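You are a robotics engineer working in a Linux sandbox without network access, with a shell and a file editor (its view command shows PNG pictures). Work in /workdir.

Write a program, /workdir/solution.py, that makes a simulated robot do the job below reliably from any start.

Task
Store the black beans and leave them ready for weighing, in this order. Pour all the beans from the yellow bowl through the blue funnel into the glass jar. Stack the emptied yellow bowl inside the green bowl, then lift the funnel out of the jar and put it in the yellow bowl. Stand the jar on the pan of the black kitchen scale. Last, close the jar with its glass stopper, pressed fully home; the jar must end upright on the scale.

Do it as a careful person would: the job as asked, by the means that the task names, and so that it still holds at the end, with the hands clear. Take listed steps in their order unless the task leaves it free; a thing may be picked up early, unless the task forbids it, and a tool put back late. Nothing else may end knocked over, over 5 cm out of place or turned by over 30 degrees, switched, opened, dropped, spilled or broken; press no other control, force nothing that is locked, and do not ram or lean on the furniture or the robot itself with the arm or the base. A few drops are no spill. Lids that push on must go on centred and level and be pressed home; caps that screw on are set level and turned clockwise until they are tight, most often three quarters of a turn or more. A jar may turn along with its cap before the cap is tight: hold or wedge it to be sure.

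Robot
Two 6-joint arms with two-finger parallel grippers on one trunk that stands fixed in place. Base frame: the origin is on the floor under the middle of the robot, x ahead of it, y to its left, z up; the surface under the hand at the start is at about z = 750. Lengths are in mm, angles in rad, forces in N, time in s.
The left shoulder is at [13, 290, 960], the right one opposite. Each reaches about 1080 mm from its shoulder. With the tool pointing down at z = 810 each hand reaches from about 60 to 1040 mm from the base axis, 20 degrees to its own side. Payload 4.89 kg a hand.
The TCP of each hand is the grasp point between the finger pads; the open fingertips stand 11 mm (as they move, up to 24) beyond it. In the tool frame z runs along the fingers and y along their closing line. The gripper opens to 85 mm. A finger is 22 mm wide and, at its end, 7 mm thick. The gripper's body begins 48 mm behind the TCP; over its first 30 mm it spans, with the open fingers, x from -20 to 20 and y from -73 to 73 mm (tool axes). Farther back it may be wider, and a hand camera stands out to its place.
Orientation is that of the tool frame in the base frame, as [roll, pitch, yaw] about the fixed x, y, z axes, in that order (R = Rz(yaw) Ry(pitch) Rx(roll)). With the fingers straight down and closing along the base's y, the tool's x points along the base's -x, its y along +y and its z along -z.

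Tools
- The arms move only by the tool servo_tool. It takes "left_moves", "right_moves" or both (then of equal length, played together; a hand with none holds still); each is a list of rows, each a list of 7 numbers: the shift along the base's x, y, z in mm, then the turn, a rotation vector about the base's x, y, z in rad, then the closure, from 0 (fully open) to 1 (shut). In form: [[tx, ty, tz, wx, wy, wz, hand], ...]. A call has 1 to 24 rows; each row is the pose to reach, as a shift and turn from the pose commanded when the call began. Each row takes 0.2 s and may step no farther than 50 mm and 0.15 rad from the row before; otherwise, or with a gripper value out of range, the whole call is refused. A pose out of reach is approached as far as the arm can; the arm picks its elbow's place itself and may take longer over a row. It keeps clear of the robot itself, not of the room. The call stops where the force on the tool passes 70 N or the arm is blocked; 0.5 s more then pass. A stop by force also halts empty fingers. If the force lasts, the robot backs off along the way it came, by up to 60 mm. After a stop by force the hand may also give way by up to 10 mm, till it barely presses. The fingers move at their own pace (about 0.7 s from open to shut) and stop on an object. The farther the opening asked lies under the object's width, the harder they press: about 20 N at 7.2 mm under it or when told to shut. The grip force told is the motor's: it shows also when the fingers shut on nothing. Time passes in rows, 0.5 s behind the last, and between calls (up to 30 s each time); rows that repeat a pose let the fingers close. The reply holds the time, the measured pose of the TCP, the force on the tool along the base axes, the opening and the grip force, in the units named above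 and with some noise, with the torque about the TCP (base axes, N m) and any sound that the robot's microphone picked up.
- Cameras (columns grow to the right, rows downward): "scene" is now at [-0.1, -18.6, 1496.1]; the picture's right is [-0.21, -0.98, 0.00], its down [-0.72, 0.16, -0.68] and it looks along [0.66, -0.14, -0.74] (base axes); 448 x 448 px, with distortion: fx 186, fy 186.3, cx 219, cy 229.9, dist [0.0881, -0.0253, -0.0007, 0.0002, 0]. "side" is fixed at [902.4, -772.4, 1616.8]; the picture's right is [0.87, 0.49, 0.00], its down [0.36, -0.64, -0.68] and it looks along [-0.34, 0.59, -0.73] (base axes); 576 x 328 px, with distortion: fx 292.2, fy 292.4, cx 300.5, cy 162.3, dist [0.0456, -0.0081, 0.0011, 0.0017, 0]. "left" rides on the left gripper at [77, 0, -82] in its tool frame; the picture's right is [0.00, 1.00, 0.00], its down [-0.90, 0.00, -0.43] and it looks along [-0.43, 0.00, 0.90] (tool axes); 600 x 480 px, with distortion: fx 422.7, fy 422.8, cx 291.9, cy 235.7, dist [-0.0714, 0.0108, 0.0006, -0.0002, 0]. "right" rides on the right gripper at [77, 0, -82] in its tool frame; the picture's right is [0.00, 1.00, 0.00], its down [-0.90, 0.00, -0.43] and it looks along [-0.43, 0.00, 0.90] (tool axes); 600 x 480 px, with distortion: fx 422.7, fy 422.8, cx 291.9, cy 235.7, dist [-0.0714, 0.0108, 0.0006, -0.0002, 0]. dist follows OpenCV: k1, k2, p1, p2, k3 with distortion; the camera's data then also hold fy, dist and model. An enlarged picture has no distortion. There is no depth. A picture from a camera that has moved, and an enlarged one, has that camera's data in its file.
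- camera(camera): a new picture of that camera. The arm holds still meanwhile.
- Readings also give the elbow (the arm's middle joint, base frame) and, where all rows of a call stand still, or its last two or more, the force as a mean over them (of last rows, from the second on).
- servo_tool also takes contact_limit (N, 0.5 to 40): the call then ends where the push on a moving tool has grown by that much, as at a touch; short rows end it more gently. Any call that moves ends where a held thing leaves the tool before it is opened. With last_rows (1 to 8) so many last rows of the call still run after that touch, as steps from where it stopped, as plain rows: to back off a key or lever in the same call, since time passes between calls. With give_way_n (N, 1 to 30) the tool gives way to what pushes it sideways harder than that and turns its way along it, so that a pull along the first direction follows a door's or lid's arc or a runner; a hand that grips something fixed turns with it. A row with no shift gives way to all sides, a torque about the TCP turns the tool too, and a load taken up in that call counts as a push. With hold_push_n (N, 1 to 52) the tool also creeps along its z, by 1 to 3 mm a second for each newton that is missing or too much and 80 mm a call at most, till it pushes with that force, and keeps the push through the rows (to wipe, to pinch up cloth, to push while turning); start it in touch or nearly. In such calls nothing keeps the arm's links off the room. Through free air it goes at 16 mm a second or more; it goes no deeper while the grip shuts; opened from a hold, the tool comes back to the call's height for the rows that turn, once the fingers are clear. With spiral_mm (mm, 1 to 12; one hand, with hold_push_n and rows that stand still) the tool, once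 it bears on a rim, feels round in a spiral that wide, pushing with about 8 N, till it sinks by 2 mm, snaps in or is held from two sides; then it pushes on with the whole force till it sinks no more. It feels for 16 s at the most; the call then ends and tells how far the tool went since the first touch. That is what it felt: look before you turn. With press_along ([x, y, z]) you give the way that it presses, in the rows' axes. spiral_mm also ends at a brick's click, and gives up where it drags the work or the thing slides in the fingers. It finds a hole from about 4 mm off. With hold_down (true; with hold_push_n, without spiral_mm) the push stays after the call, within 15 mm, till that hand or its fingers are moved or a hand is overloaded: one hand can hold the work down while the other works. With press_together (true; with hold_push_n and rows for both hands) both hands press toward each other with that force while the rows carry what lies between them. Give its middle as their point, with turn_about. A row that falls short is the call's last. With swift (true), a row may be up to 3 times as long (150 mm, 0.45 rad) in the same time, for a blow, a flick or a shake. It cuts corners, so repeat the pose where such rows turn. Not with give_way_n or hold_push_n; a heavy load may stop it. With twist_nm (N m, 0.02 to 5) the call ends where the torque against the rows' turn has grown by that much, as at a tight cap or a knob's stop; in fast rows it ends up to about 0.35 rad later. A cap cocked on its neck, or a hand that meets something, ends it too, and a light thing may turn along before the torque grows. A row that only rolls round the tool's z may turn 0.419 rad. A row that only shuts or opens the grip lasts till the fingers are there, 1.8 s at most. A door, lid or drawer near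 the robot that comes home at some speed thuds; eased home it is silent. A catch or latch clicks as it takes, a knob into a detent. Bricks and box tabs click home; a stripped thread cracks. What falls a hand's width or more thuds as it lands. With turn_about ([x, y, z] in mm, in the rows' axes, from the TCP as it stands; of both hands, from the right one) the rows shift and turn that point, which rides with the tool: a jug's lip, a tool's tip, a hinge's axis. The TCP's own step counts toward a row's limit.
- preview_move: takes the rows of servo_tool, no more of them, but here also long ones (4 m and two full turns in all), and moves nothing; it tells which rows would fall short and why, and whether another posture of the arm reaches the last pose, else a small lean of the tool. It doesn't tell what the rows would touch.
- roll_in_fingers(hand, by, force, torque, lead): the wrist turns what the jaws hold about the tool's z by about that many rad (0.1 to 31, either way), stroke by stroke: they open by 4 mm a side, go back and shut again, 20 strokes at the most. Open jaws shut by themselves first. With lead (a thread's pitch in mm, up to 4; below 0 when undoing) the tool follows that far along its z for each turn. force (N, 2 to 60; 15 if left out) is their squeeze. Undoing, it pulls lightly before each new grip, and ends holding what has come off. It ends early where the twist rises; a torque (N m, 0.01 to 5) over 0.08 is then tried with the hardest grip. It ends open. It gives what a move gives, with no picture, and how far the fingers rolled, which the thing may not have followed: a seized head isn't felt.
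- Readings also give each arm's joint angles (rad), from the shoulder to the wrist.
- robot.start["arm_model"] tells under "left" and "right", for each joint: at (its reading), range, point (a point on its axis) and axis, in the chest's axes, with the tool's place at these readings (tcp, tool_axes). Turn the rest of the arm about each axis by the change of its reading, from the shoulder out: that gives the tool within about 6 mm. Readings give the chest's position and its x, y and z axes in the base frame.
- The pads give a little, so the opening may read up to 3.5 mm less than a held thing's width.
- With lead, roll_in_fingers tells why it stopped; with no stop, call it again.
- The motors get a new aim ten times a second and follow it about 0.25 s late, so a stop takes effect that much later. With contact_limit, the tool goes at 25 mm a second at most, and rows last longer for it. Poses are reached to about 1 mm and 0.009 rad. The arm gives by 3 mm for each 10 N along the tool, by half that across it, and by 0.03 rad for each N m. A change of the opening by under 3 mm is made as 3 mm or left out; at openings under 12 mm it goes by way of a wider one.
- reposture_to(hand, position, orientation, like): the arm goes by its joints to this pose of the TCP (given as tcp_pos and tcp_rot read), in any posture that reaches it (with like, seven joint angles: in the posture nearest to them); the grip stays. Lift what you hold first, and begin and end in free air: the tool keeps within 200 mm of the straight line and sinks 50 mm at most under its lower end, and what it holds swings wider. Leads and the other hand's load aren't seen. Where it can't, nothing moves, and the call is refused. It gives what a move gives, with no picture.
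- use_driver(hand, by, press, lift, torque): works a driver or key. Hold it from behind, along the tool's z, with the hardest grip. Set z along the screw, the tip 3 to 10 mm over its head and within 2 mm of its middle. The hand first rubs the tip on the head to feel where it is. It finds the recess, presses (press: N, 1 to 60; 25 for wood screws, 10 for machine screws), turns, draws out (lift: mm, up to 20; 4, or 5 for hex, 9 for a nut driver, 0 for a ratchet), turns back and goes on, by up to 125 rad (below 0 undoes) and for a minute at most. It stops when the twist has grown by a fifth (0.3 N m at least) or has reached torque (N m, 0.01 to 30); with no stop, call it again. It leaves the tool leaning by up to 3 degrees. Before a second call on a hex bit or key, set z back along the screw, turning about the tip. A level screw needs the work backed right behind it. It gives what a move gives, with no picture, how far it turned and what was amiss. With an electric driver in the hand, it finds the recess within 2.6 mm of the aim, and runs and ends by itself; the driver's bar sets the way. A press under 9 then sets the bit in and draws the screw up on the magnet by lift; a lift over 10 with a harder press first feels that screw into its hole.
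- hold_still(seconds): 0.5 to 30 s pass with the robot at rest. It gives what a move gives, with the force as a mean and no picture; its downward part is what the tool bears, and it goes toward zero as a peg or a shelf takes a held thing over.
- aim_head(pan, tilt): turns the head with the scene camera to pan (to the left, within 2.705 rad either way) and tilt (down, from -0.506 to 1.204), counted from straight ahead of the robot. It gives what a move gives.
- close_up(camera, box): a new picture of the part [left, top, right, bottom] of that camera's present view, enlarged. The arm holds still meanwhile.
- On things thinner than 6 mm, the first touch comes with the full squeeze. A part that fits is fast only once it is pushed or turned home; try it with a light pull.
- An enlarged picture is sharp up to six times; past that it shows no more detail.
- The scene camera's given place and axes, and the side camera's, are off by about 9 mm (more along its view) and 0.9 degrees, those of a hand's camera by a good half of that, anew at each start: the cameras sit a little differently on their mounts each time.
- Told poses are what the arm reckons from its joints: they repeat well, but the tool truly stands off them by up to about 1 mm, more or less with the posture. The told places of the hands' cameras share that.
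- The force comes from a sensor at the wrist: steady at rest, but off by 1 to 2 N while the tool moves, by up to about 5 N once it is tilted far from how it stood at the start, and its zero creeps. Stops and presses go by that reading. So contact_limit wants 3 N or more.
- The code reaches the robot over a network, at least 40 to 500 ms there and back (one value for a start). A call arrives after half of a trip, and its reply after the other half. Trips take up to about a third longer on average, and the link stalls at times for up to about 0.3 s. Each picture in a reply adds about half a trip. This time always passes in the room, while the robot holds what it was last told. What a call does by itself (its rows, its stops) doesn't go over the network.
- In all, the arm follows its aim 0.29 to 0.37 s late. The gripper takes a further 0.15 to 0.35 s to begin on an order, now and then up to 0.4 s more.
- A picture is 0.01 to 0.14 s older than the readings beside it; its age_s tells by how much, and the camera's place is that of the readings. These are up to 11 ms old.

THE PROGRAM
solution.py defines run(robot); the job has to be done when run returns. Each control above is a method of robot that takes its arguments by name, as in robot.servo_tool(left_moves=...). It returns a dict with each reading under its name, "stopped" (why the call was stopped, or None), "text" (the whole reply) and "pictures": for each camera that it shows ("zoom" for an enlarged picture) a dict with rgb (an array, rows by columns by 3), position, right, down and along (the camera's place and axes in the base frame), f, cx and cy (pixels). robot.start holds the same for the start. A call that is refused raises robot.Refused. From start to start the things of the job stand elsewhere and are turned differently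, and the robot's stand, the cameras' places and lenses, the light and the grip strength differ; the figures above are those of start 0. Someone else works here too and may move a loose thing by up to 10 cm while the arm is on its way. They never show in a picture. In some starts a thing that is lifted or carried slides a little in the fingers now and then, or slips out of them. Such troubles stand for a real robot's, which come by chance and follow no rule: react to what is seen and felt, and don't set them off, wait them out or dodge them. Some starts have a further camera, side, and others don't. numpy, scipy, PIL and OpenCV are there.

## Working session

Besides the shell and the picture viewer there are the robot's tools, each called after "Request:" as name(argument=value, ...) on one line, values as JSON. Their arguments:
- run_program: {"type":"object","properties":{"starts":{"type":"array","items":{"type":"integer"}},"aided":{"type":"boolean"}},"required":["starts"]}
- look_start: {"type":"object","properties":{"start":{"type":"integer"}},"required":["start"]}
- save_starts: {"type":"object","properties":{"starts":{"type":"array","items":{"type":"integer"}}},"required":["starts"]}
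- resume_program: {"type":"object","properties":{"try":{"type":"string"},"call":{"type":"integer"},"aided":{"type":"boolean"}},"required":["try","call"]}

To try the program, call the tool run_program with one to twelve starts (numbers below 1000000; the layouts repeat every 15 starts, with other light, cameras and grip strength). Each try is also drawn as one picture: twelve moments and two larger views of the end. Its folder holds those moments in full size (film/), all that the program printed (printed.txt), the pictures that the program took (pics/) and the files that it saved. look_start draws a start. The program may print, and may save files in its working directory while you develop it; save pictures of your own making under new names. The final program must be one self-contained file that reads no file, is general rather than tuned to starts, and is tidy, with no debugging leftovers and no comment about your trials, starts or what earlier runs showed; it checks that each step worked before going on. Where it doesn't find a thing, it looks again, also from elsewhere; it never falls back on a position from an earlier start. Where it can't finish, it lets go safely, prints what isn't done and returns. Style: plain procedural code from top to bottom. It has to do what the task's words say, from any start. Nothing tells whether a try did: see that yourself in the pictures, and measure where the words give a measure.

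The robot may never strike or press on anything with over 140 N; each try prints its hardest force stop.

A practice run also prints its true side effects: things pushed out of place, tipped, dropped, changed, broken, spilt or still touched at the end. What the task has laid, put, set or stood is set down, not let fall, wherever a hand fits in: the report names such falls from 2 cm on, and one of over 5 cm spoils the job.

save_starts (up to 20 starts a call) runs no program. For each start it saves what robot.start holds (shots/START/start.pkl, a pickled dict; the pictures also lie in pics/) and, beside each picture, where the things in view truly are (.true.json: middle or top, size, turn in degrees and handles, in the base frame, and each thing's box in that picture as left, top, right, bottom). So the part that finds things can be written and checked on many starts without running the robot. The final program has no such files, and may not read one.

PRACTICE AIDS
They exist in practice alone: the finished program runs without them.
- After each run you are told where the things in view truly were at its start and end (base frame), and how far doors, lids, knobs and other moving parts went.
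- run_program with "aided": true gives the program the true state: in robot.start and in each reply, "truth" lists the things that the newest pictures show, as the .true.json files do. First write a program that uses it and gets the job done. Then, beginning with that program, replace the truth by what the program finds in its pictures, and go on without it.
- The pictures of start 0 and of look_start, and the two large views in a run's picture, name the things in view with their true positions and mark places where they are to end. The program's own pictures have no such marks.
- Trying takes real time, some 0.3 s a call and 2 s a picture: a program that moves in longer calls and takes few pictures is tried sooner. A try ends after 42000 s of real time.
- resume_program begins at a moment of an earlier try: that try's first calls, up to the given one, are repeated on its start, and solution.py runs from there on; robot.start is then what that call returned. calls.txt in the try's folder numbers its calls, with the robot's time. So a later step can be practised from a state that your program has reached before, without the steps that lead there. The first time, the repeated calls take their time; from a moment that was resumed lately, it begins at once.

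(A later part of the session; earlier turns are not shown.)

View /workdir/v/a.png

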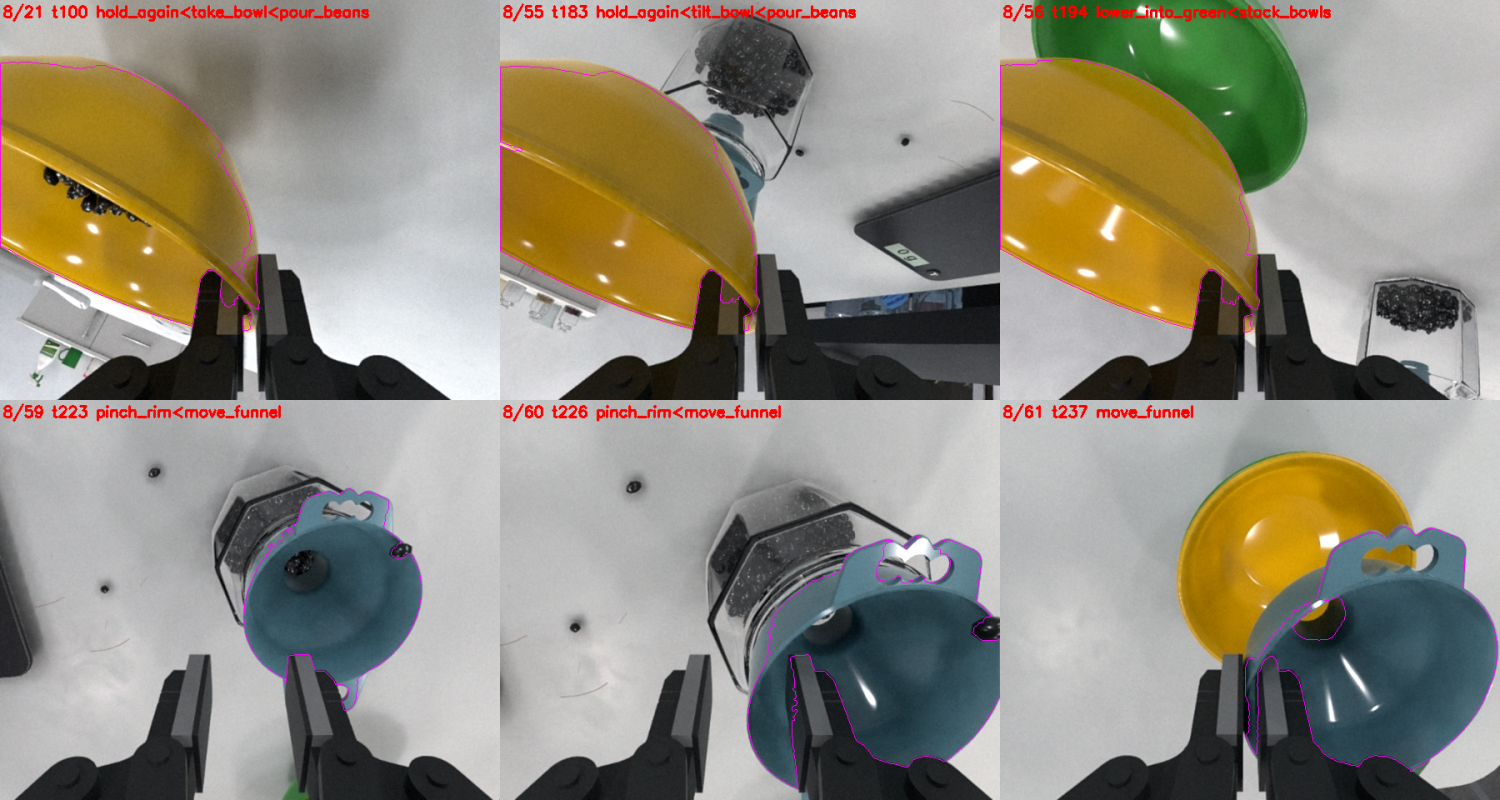

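```bash
cd /workdir && ls && wc -l src/*.py && cat build.sh && cat src/a_head.py src/b_motion.py
```

```text
build.sh
col.py
core.py
dv.py
ex_common.py
geo.py
kin.py
lib0.py
lib1.py
mont.py
pics
pk.py
runs
search.py
shots
show_truth.py
solution.py
src
start0
t1.py
t2.py
t3.py
v
  110 src/a_head.py
  142 src/b_motion.py
  202 src/c_vision.py
   56 src/d_things.py
   59 src/dev.py
   96 src/e_search.py
  380 src/f_steps.py
 1045 total
cat src/a_head.py src/b_motion.py src/c_vision.py src/d_things.py $(ls src/d2_glass.py 2>/dev/null) src/e_search.py src/f_steps.py > core.py
if [ "$1" = final ]; then cp core.py solution.py; else cat core.py src/dev.py > solution.py; fi
python3 -c "import solution"
"""Pour the beans into the jar, stack bowls and funnel, stand the jar on the scale and stopper it.

Lengths are in mm, angles in rad, forces in N; places are in the robot's base frame.
"""
import cv2
import numpy as np
from scipy.optimize import least_squares
from scipy.spatial.transform import Rotation

UP = np.array([0.0, 0.0, 1.0])
FINGERS_DOWN = np.diag([-1.0, 1.0, -1.0])
DEG = np.pi / 180
OPEN = 85.0
CAMERA_PLACE = np.array([77.0, 0.0, -82.0])     # in the tool frame
CAMERA_AXIS = np.array([-0.43, 0.0, 0.903])
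CAMERA_DIP = 64.55 * DEG                        # of its axis, with the fingers straight down
JOINTS = [0, 1, 3, 4, 5, 6]                     # the entries of the arm model that turn

TABLE = 750.0
TRAVEL = TABLE + 250                            # empty fingers pass over everything at this height
BOWL_RADIUS, BOWL_HEIGHT, NESTED_RISE = 68.0, 58.0, 10.0
FUNNEL_RADIUS, FUNNEL_HEIGHT, FUNNEL_TOP = 43.5, 72.0, TABLE + 142
JAR_RADIUS, JAR_HEIGHT, LIP_RADIUS = 56.0, 112.0, 40.5
STOPPER_RADIUS, STOPPER_HEIGHT, KNOB_RADIUS, PLUG_DEPTH = 41.5, 44.0, 25.3, 14.0
SCALE_SIZE, SCALE_TOP, PAN_OFFSET = (220.0, 170.0), TABLE + 18, 18.0

# Convex outlines of the coloured things: (radius, height) from the middle of the rim.
BOWL_OUTLINE = np.array([(67.3, 0.5), (68.5, -1), (68, -3.2), (59.9, -20), (55.9, -28), (51.5, -36),
                         (46.3, -43), (41, -49), (33.7, -53), (24, -58)])
FUNNEL_OUTLINE = np.array([(43.5, 0), (39.5, -25)])
OUTLINE = {"yellow": BOWL_OUTLINE, "green": BOWL_OUTLINE, "blue": FUNNEL_OUTLINE}

NAMES = {"yellow": "yellow bowl", "green": "green bowl", "blue": "funnel", "jar": "jar", "stopper": "stopper",
         "scale": "scale"}
LOOK_FROM = {"yellow": 280, "green": 280, "blue": 220, "jar": 230, "stopper": 260, "scale": 420}

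# The hand as balls (x, y, z, radius) in the tool frame: fingers, links, camera, connector, body.
HAND_BALLS = np.array([(0, 20, 12, 14), (0, -20, 12, 14), (0, 26, -15, 16), (0, -26, -15, 16), (0, 45, -55, 24),
                       (0, -45, -55, 24), (77, 0, -90, 23), (-42, 0, -90, 22), (0, 0, -110, 42), (0, 0, -165, 42)], float)

BOWL_TRAVEL = FUNNEL_TOP + BOWL_HEIGHT + 15     # height of the carried bowl's rim
LIP_BACK = 15.0                                 # from the funnel's middle to the pouring lip
LAST_TILT = 112                                 # degrees

state = {}      # the robot, its last reply, the grip orders, the corrections of the camera mounts
places = {}     # where each thing was last seen


class GiveUp(Exception):
    """A step cannot be finished."""


# ---------------------------------------------------------------- geometry

def turn(vector):
    return cv2.Rodrigues(np.array(vector, float))[0]


def turn_vector(matrix):
    return Rotation.from_matrix(matrix).as_rotvec()


def about_x(angle):
    return turn([angle, 0, 0])


def about_y(angle):
    return turn([0, angle, 0])


def about_z(angle):
    return turn([0, 0, angle])


def unit(vector):
    return vector / np.maximum(np.linalg.norm(vector, axis=-1, keepdims=True), 1e-9)


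def angle_between(a, b):
    return float(np.arccos(np.clip(unit(a) @ unit(b), -1, 1)))


def turn_onto(a, b):
    """The smallest turn that takes direction a to direction b."""
    return turn(unit(np.cross(a, b)) * angle_between(a, b))


def wrap(angle):
    return (angle + np.pi) % (2 * np.pi) - np.pi


def at_height(point, z):
    return np.array([point[0], point[1], z], float)


def apart(a, b):
    """Distance along the table."""
    return float(np.hypot(a[0] - b[0], a[1] - b[1]))


def heading(angle):
    return np.array([np.cos(angle), np.sin(angle), 0.0])


# The grip on the bowl, in a frame at the middle of its rim with the pouring lip along x: a pinch on the
# wall at the side, leaning 20 degrees with the wall and 30 degrees back so that the wrist stays high in the pour.
BOWL_GRIP_PLACE = np.array([0.0, 66.0, 3.0])
BOWL_GRIP_AXES = about_x(-20 * DEG) @ FINGERS_DOWN @ about_y(-30 * DEG)


# ---------------------------------------------------------------- arms

def reading(hand, name):
    return np.array(state["reply"][f"{hand}_{name}"], float)


def tool_pose(hand):
    return reading(hand, "tcp_pos"), Rotation.from_euler("xyz", reading(hand, "tcp_rot")).as_matrix()


def bearing(hand, point):
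    """The direction from the arm's first joint to a point."""
    base = state["robot"].start["arm_model"][hand]["point"][0]
    return float(np.arctan2(point[1] - base[1], point[0] - base[0]))


def arm_pose(hand, angles):
    """Tool pose, joint places and joint axes for the given joint angles."""
    start = state["robot"].start
    model = start["arm_model"][hand]
    origin, axes = np.array(start["chest position"], float), np.array(start["chest axes"], float).T
    points, directions = [], []
    for joint, angle in zip(JOINTS, angles):
        point, axis = np.array(model["point"][joint]), unit(np.array(model["axis"][joint]))
        points.append(origin + axes @ point)
        directions.append(axes @ axis)
        step = turn(axis * (angle - model["at"][joint]))
        origin, axes = origin + axes @ (point - step @ point), axes @ step
    return origin + axes @ model["tcp"], axes @ np.array(model["tool_axes"]).T, np.array(points), np.array(directions)


def path(hand, start, end, step, turn_step, pivot=np.zeros(3)):
    """Poses from start to end. The pivot (tool frame) goes straight, and the wrist is not wound up."""
    yaws, tilts = [], []
    for position, axes in (start, end):
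        quaternion = Rotation.from_matrix(axes @ FINGERS_DOWN).as_quat()
        middle = bearing(hand, position) + (0.2 if hand == "left" else -0.2)
        yaws.append(middle + wrap(2 * np.arctan2(quaternion[2], quaternion[3]) - middle))
        tilts.append(about_z(-yaws[-1]) @ axes)
    yaw, tilt = yaws[1] - yaws[0], turn_vector(tilts[1] @ tilts[0].T)
    if abs(wrap(yaw)) < 0.3:
        yaw = wrap(yaw)
    first, last = start[0] + start[1] @ pivot, end[0] + end[1] @ pivot
    swing = abs(yaw) + np.linalg.norm(tilt)
    length = np.linalg.norm(last - first) + swing * np.linalg.norm(pivot)
    count = max(1, int(np.ceil(max(length / step, swing / turn_step))))
    poses = []
    for part in np.arange(1, count + 1) / count:
        axes = about_z(yaws[0] + yaw * part) @ turn(tilt * part) @ tilts[0]
        poses.append((first + (last - first) * part - axes @ pivot, axes))
    return poses


def can_reach(hand, *poses):
    """Whether the arm gets through these poses in turn, away from its limits and with its wrist high."""
    limits = np.array(state["robot"].start["arm_model"][hand]["range"])[JOINTS]
    angles, start = reading(hand, "joint angles")[JOINTS], tool_pose(hand)
    for end in poses:
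        for position, axes in path(hand, start, end, 120, 0.5):
            for _ in range(25):
                now, now_axes, points, directions = arm_pose(hand, angles)
                error = np.r_[(position - now) / 300, turn_vector(axes @ now_axes.T)]
                if np.linalg.norm(error) < 0.004:
                    break
                jacobian = np.vstack([np.cross(directions, now - points).T / 300, directions.T])
                change = np.linalg.solve(jacobian.T @ jacobian + 1e-4 * np.eye(6), jacobian.T @ error)
                angles = np.clip(angles + change * min(1, 0.4 / np.abs(change).max()), *limits.T)
            else:
                return False
        near_limit = np.minimum(angles - limits[:, 0], limits[:, 1] - angles) < [0.1, 0.1, 0.3, 0.1, 0.1, 0.12]
        if near_limit.any() or np.sin(angles[4]) < 0.3 or points[3:, 2].min() < TABLE + 160:
            return False
        start = end
    return True


def servo(hand, rows, **options):
    moves = [[float(value) for value in row] + [state["closure"][hand]] for row in rows]
    state["reply"] = state["robot"].servo_tool(**{hand + "_moves": moves}, **options)
    return state["reply"]


def move(hand, position, axes=None, step=40.0, turn_step=0.13, pivot=np.zeros(3), **options):
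    """Move the tool to a pose. False if it was stopped or fell short."""
    end = np.array(position, float), tool_pose(hand)[1] if axes is None else axes
    for _ in range(8):
        position, axes = tool_pose(hand)
        poses = path(hand, (position, axes), end, step, turn_step, pivot)
        rows = [[*(p - position), *turn_vector(a @ axes.T)] for p, a in poses[:24]]
        if servo(hand, rows, **options)["stopped"]:
            return False
        if len(poses) <= 24:
            break
    position, axes = tool_pose(hand)
    return np.linalg.norm(position - end[0]) < 5 and np.linalg.norm(turn_vector(axes @ end[1].T)) < 0.05


def shift(hand, offset, **options):
    return move(hand, tool_pose(hand)[0] + offset, **options)


def travel(hand, position, axes):
    """Take an empty hand to a pose by a way that passes over the things on the table."""
    now = tool_pose(hand)[0]
    if now[2] < TRAVEL - 30:
        move(hand, at_height(now, TRAVEL))
    if position[2] < TRAVEL - 30:
        move(hand, at_height(position, TRAVEL), axes)
    return move(hand, position, axes)


def set_opening(hand, width):
    """Order an opening (0 grips) and return the opening that the fingers reach."""
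    closure = float(np.clip(1 - width / OPEN, 0, 1))
    if closure != state["closure"][hand]:
        state["closure"][hand] = closure
        servo(hand, np.zeros((3, 6)))
    return float(reading(hand, "grip_width"))


def holds(hand, least, most):
    return least < reading(hand, "grip_width") < most


def park(hand):
    position = np.array([400.0, 430.0 if hand == "left" else -430.0, TABLE + 400])
    if np.linalg.norm(tool_pose(hand)[0] - position) > 10:
        travel(hand, position, FINGERS_DOWN)


def viewpoint(target, distance, azimuth, dip):
    """The tool pose from which the hand's camera looks at a target along that azimuth and dip."""
    axes = about_z(azimuth) @ about_y(dip - CAMERA_DIP) @ FINGERS_DOWN
    return target - axes @ (CAMERA_AXIS * distance + CAMERA_PLACE), axes


def pose_for(hold, centre, axis, axes):
    """The tool pose nearest to the given axes that puts a held thing's centre and axis as wanted."""
    axes = turn_onto(axes @ hold[1], axis) @ axes
    return centre - axes @ hold[0], axes
```

```bash
cd /workdir && cat src/c_vision.py src/d_things.py
```

```text
# ---------------------------------------------------------------- pictures

def as_view(picture, mount=np.zeros(6)):
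    """A picture scaled so that the table is white, with its camera's place corrected by the mount."""
    pixels = picture["rgb"][::4, ::4].reshape(-1, 3).astype(float) + 1
    grey = pixels[pixels.max(1) < 1.55 * pixels.min(1)]
    white = np.median(grey[grey.mean(1) > 0.7 * np.percentile(grey.mean(1), 85)], axis=0)
    axes = np.array([picture["right"], picture["down"], picture["along"]], float).T
    lens = [[picture["f"], 0, picture["cx"]], [0, picture.get("fy", picture["f"]), picture["cy"]], [0, 0, 1]]
    return {"image": (picture["rgb"] / white).astype(np.float32), "lens": np.array(lens, float),
            "dist": np.array(picture.get("dist", np.zeros(5)), float),
            "position": picture["position"] + axes @ mount[:3], "axes": axes @ turn(mount[3:])}


def look(hand):
    return as_view(state["robot"].camera(camera=hand)["pictures"][hand], state["mount"][hand])


def project(view, points):
    """Pixels of points; those far outside the field of view get a pixel outside the picture."""
    local = (np.asarray(points, float) - view["position"]) @ view["axes"]
    depth = np.maximum(local[..., 2], 1e-3)
    x, y = local[..., 0] / depth, local[..., 1] / depth
    k1, k2, p1, p2, _ = view["dist"]
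    r2 = np.minimum(x * x + y * y, 3.0)
    gain = 1 + k1 * r2 + k2 * r2 * r2
    x, y = x * gain + 2 * p1 * x * y + p2 * (r2 + 2 * x * x), y * gain + p1 * (r2 + 2 * y * y) + 2 * p2 * x * y
    lens = view["lens"]
    return np.clip(np.stack([lens[0, 0] * x + lens[0, 2], lens[1, 1] * y + lens[1, 2]], -1), -1e4, 1e4)


def rays(view, pixels):
    flat = cv2.undistortPoints(np.array(pixels, float).reshape(-1, 1, 2), view["lens"], view["dist"])[:, 0]
    return unit(np.c_[flat, np.ones(len(flat))] @ view["axes"].T)


def on_plane(view, pixels, z):
    directions = rays(view, pixels)
    return view["position"] + directions * ((z - view["position"][2]) / np.minimum(directions[:, 2:], -0.02))


def sample(image, pixels):
    pixels = pixels.astype(np.float32)
    return cv2.remap(image, pixels[..., 0], pixels[..., 1], cv2.INTER_LINEAR, borderMode=cv2.BORDER_REPLICATE)


def in_picture(view, pixels, border=0):
    size = view["image"].shape[1::-1]
    return ((pixels >= border) & (pixels <= np.array(size) - 1 - border)).all(-1)


def plan_view(view, centre, half, pitch):
    """The picture as seen from above on the level plane through centre (rows along x, columns along y)."""
    steps = np.arange(-half, half + pitch / 2, pitch)
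    grid = centre + np.stack(np.meshgrid(steps, steps, [0.0], indexing="ij"), -1)[:, :, 0]
    pixels = project(view, grid)
    return sample(view["image"], pixels), grid, in_picture(view, pixels, 2)


# ---------------------------------------------------------------- coloured things

def colour_strength(image, colour):
    red, green, blue = np.moveaxis(image, -1, 0)
    if colour == "yellow":
        return (red + green) / 2 - blue
    return green - (red + blue) / 2 if colour == "green" else (green + blue) / 2 - red


def colour_mask(image, colour):
    red, green, blue = np.moveaxis(cv2.GaussianBlur(image, (0, 0), 1.0) + 0.02, -1, 0)
    if colour == "yellow":
        mask = (blue < 0.62 * green) & (red > 1.05 * green) & (red > 0.3)
    elif colour == "green":
        mask = (red < 0.76 * green) & (blue < 0.76 * green) & (green > 0.22)
    else:
        mask = (red < 0.85 * green) & (red < 0.8 * blue) & (blue > 0.9 * green) & (blue > red + 0.06)
    return cv2.morphologyEx(mask.astype(np.uint8), cv2.MORPH_OPEN, np.ones((3, 3), np.uint8))


def colour_patches(view, colour):
    """The outer contours of the patches of a colour, largest first."""
    contours = cv2.findContours(colour_mask(view["image"], colour), cv2.RETR_EXTERNAL, cv2.CHAIN_APPROX_NONE)[0]
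    return sorted((c[:, 0] for c in contours if len(c) >= 40), key=cv2.contourArea, reverse=True)[:6]


def tangent_planes(view, colour, contours):
    """Outward normals of the planes through the camera that touch the patches' outlines."""
    strength = cv2.GaussianBlur(colour_strength(view["image"], colour), (0, 0), 0.7)
    steps = np.linspace(-3.5, 3.5, 15)
    normals = [np.zeros((0, 3))]
    for contour in contours:
        points = contour.astype(float)
        for span in (4, 6):
            along = unit(np.roll(points, -span, 0) - np.roll(points, span, 0))
            outward = np.c_[-along[:, 1], along[:, 0]]
            across = sample(strength, points[:, None] + steps[:, None] * outward[:, None])
            inner, outer = across[:, :2].mean(1), across[:, -2:].mean(1)
            filled = np.clip((across - outer[:, None]) / np.maximum(inner - outer, 0.03)[:, None], 0, 1)
            points = points + outward * (7 * filled.mean(1) - 3.5)[:, None]
        behind = sample(view["image"], (points + 4 * outward)[:, None])[:, 0]
        straight = np.sum(np.roll(along, 4, 0) * np.roll(along, -4, 0), 1) > 0.85
        good = straight & (inner - outer > 0.05) & (behind.max(1) > 0.42) & in_picture(view, points, 6)
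        good &= np.arange(len(points)) % (1 + len(points) // 300) == 0
        if good.any():
            normals.append(unit(np.cross(rays(view, points[good]), rays(view, points[good] + along[good]))))
    return np.vstack(normals)


def overhang(normals, camera, outline, centre, axis):
    """How far a round body reaches past each tangent plane."""
    rise = normals @ axis
    reach = np.sqrt(np.maximum(1 - rise ** 2, 0))[:, None] * outline[:, 0] + rise[:, None] * outline[:, 1]
    return reach.max(1) + normals @ (centre - camera)


def fit_body(sights, outline, centre, axis=UP, free=False):
    """Fit a round body to (view, tangent planes) pairs: along the table only, or free in height and tilt.

    Returns its centre, its axis and the share of its outline that the best picture confirms.
    """
    frame = turn_onto(UP, axis)
    spread = np.array([30, 30, 30, 0.3, 0.3]) if free else np.array([100, 100])

    def body(values):
        values = np.r_[values * spread, 0, 0, 0]
        return centre + values[:3], frame @ unit(np.array([values[3], values[4], 1.0]))

    def errors(values):
        return np.concatenate([overhang(n, view["position"], outline, *body(values)) for view, n in sights] + [values])

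    values = np.zeros(len(spread))
    for scale in (8.0, 2.5, 0.7):
        values = least_squares(errors, values, loss="cauchy", f_scale=scale, max_nfev=25).x
    found, share = body(values), 0.0
    for view, normals in sights:
        tolerance = 0.6 + np.linalg.norm(found[0] - view["position"]) / view["lens"][0, 0]
        local = normals[np.abs(overhang(normals, view["position"], outline, *found)) < tolerance] @ view["axes"]
        counts = np.histogram(np.arctan2(local[:, 1], local[:, 0]), 24, (-np.pi, np.pi))[0]
        share = max(share, np.mean(counts >= 2))
    return found[0], found[1], share


def find_coloured(view, colour, z, free=False, least=0.45):
    """The best match in a picture for a bowl or the funnel with its rim at height z: (centre, axis, planes)."""
    outline, best = OUTLINE[colour], None
    for contour in colour_patches(view, colour):
        footprint = on_plane(view, cv2.convexHull(contour)[:, 0], z)[:, :2].astype(np.float32)
        moments = cv2.moments(footprint)
        if not 0.25 < moments["m00"] / (np.pi * outline[0, 0] ** 2) < 3:
            continue
        guess = np.array([moments["m10"] / moments["m00"], moments["m01"] / moments["m00"], z])
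        normals = tangent_planes(view, colour, [contour])
        if len(normals) < 20 or not on_table(guess):
            continue
        centre, axis, share = fit_body([(view, normals)], outline, guess, free=free)
        if share >= least:
            best, least = (centre, axis, normals), share
    return best


def on_table(point):
    return 220 < point[0] < 1080 and abs(point[1]) < 720


def see_held(hand, colour, hold, views):
    """Measure a held thing anew: its centre and axis in the tool frame, or None if it is not seen there."""
    position, axes = tool_pose(hand)
    centre, axis = position + axes @ hold[0], axes @ hold[1]
    sights = []
    for view in views:
        normals = tangent_planes(view, colour, colour_patches(view, colour))
        sights.append((view, normals[np.abs(overhang(normals, view["position"], OUTLINE[colour], centre, axis)) < 45]))
    centre, axis, share = fit_body(sights, OUTLINE[colour], centre, axis, free=True)
    return (axes.T @ (centre - position), axes.T @ axis) if share > 0.2 else None


def fit_mount(sights):
    """The correction of a hand camera's mount that makes (view, colour, centre, planes) sightings agree.

    Returns it with the share of edge points that agree, taken over the worst of the sightings.
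    """
    colours = sorted({colour for _, colour, _, _ in sights})
    guesses = {c: np.median([centre for _, colour, centre, _ in sights if colour == c], axis=0) for c in colours}
    spread = np.array([6, 6, 6, 0.012, 0.012, 0.012])

    def errors(values):
        mount, parts = values[:6] * spread, []
        for view, colour, _, normals in sights:
            own = values[6 + 3 * colours.index(colour):][:3]
            centre = guesses[colour] + [10 * own[0], 10 * own[1], 0]
            camera = view["position"] + view["axes"] @ mount[:3]
            turned = normals @ view["axes"] @ turn(mount[3:]).T @ view["axes"].T
            pixel = np.linalg.norm(centre - camera) / view["lens"][0, 0]
            parts.append(overhang(turned, camera, OUTLINE[colour], centre, UP) / pixel + own[2])
        return parts

    values = np.zeros(6 + 3 * len(colours))
    for scale in (8.0, 2.0, 0.7):
        values = least_squares(lambda v: np.concatenate(errors(v) + [v]), values, loss="cauchy", f_scale=scale).x
    return values[:6] * spread, min(np.mean(np.abs(part) < 1.5) for part in errors(values))


# ---------------------------------------------------------------- the scale

def find_scale(view):
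    """The middle of the scale's pan in a picture, or None."""
    half = np.array(SCALE_SIZE) / 2
    dark = (cv2.GaussianBlur(view["image"], (0, 0), 1.0).max(2) < 0.42).astype(np.uint8)
    dark = cv2.morphologyEx(dark, cv2.MORPH_OPEN, np.ones((5, 5), np.uint8))
    best, least = None, 0.6
    for contour in cv2.findContours(dark, cv2.RETR_EXTERNAL, cv2.CHAIN_APPROX_NONE)[0]:
        pixels = contour[:, 0][in_picture(view, contour[:, 0], 2)]
        if len(pixels) < 100:
            continue
        edge = on_plane(view, pixels, SCALE_TOP - 3)[:, :2]
        middle, size, angle = cv2.minAreaRect(edge.astype(np.float32))
        if not on_table(middle) or min(size) < 130 or max(size) > 330:
            continue

        def local(values):
            return (edge - values[:2]) @ about_z(values[2])[:2, :2]

        def errors(values):
            past = np.abs(local(values)) - half + 18
            return np.linalg.norm(np.maximum(past, 0), axis=1) + np.minimum(past.max(1), 0) - 18

        values = np.array([*middle, angle * DEG + (0 if size[0] > size[1] else np.pi / 2)])
        for scale in (10.0, 3.0):
            values = least_squares(errors, values, loss="cauchy", f_scale=scale, x_scale=[100, 100, 1]).x
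        near = local(values)[np.abs(errors(values)) < 9]
        share = np.mean(np.histogram(np.arctan2(near[:, 1], near[:, 0]), 36, (-np.pi, np.pi))[0] > 0)
        if share > least:
            best, least = values, share
    if best is None:
        return None

    # The pan lies off the middle, away from the pale display.
    middle, length, width = at_height(best, SCALE_TOP), heading(best[2]), heading(best[2] + np.pi / 2)
    strips = np.array([66, 80, 86, 92, 104])[:, None, None] * length + np.linspace(-26, 26, 27)[:, None] * width
    contrast = []
    for side in (1, -1):
        level = np.percentile(sample(view["image"][..., 1], project(view, middle + side * strips)), 65, axis=1)
        contrast.append(level[1:4].max() - level[[0, 4]].mean())
    if abs(contrast[0] - contrast[1]) < 0.12:
        return None
    return middle - np.sign(contrast[0] - contrast[1]) * PAN_OFFSET * length


def funnel_tabs(view, centre, axis):
    """The direction along which the funnel's two tabs stand out."""
    angles = np.arange(72) * 5 * DEG
    spokes = np.c_[np.cos(angles), np.sin(angles), 0 * angles] @ turn_onto(UP, axis).T
    pixels = project(view, centre + np.arange(47.0, 58.0)[:, None, None] * spokes)
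    covered = sample(colour_mask(view["image"], "blue").astype(np.float32), pixels).mean(0)
    covered[spokes @ unit(view["position"] - centre) > 0.3] *= 0.3
    return turn_onto(UP, axis) @ heading(np.angle(np.sum(covered * np.exp(2j * angles))) / 2)
```

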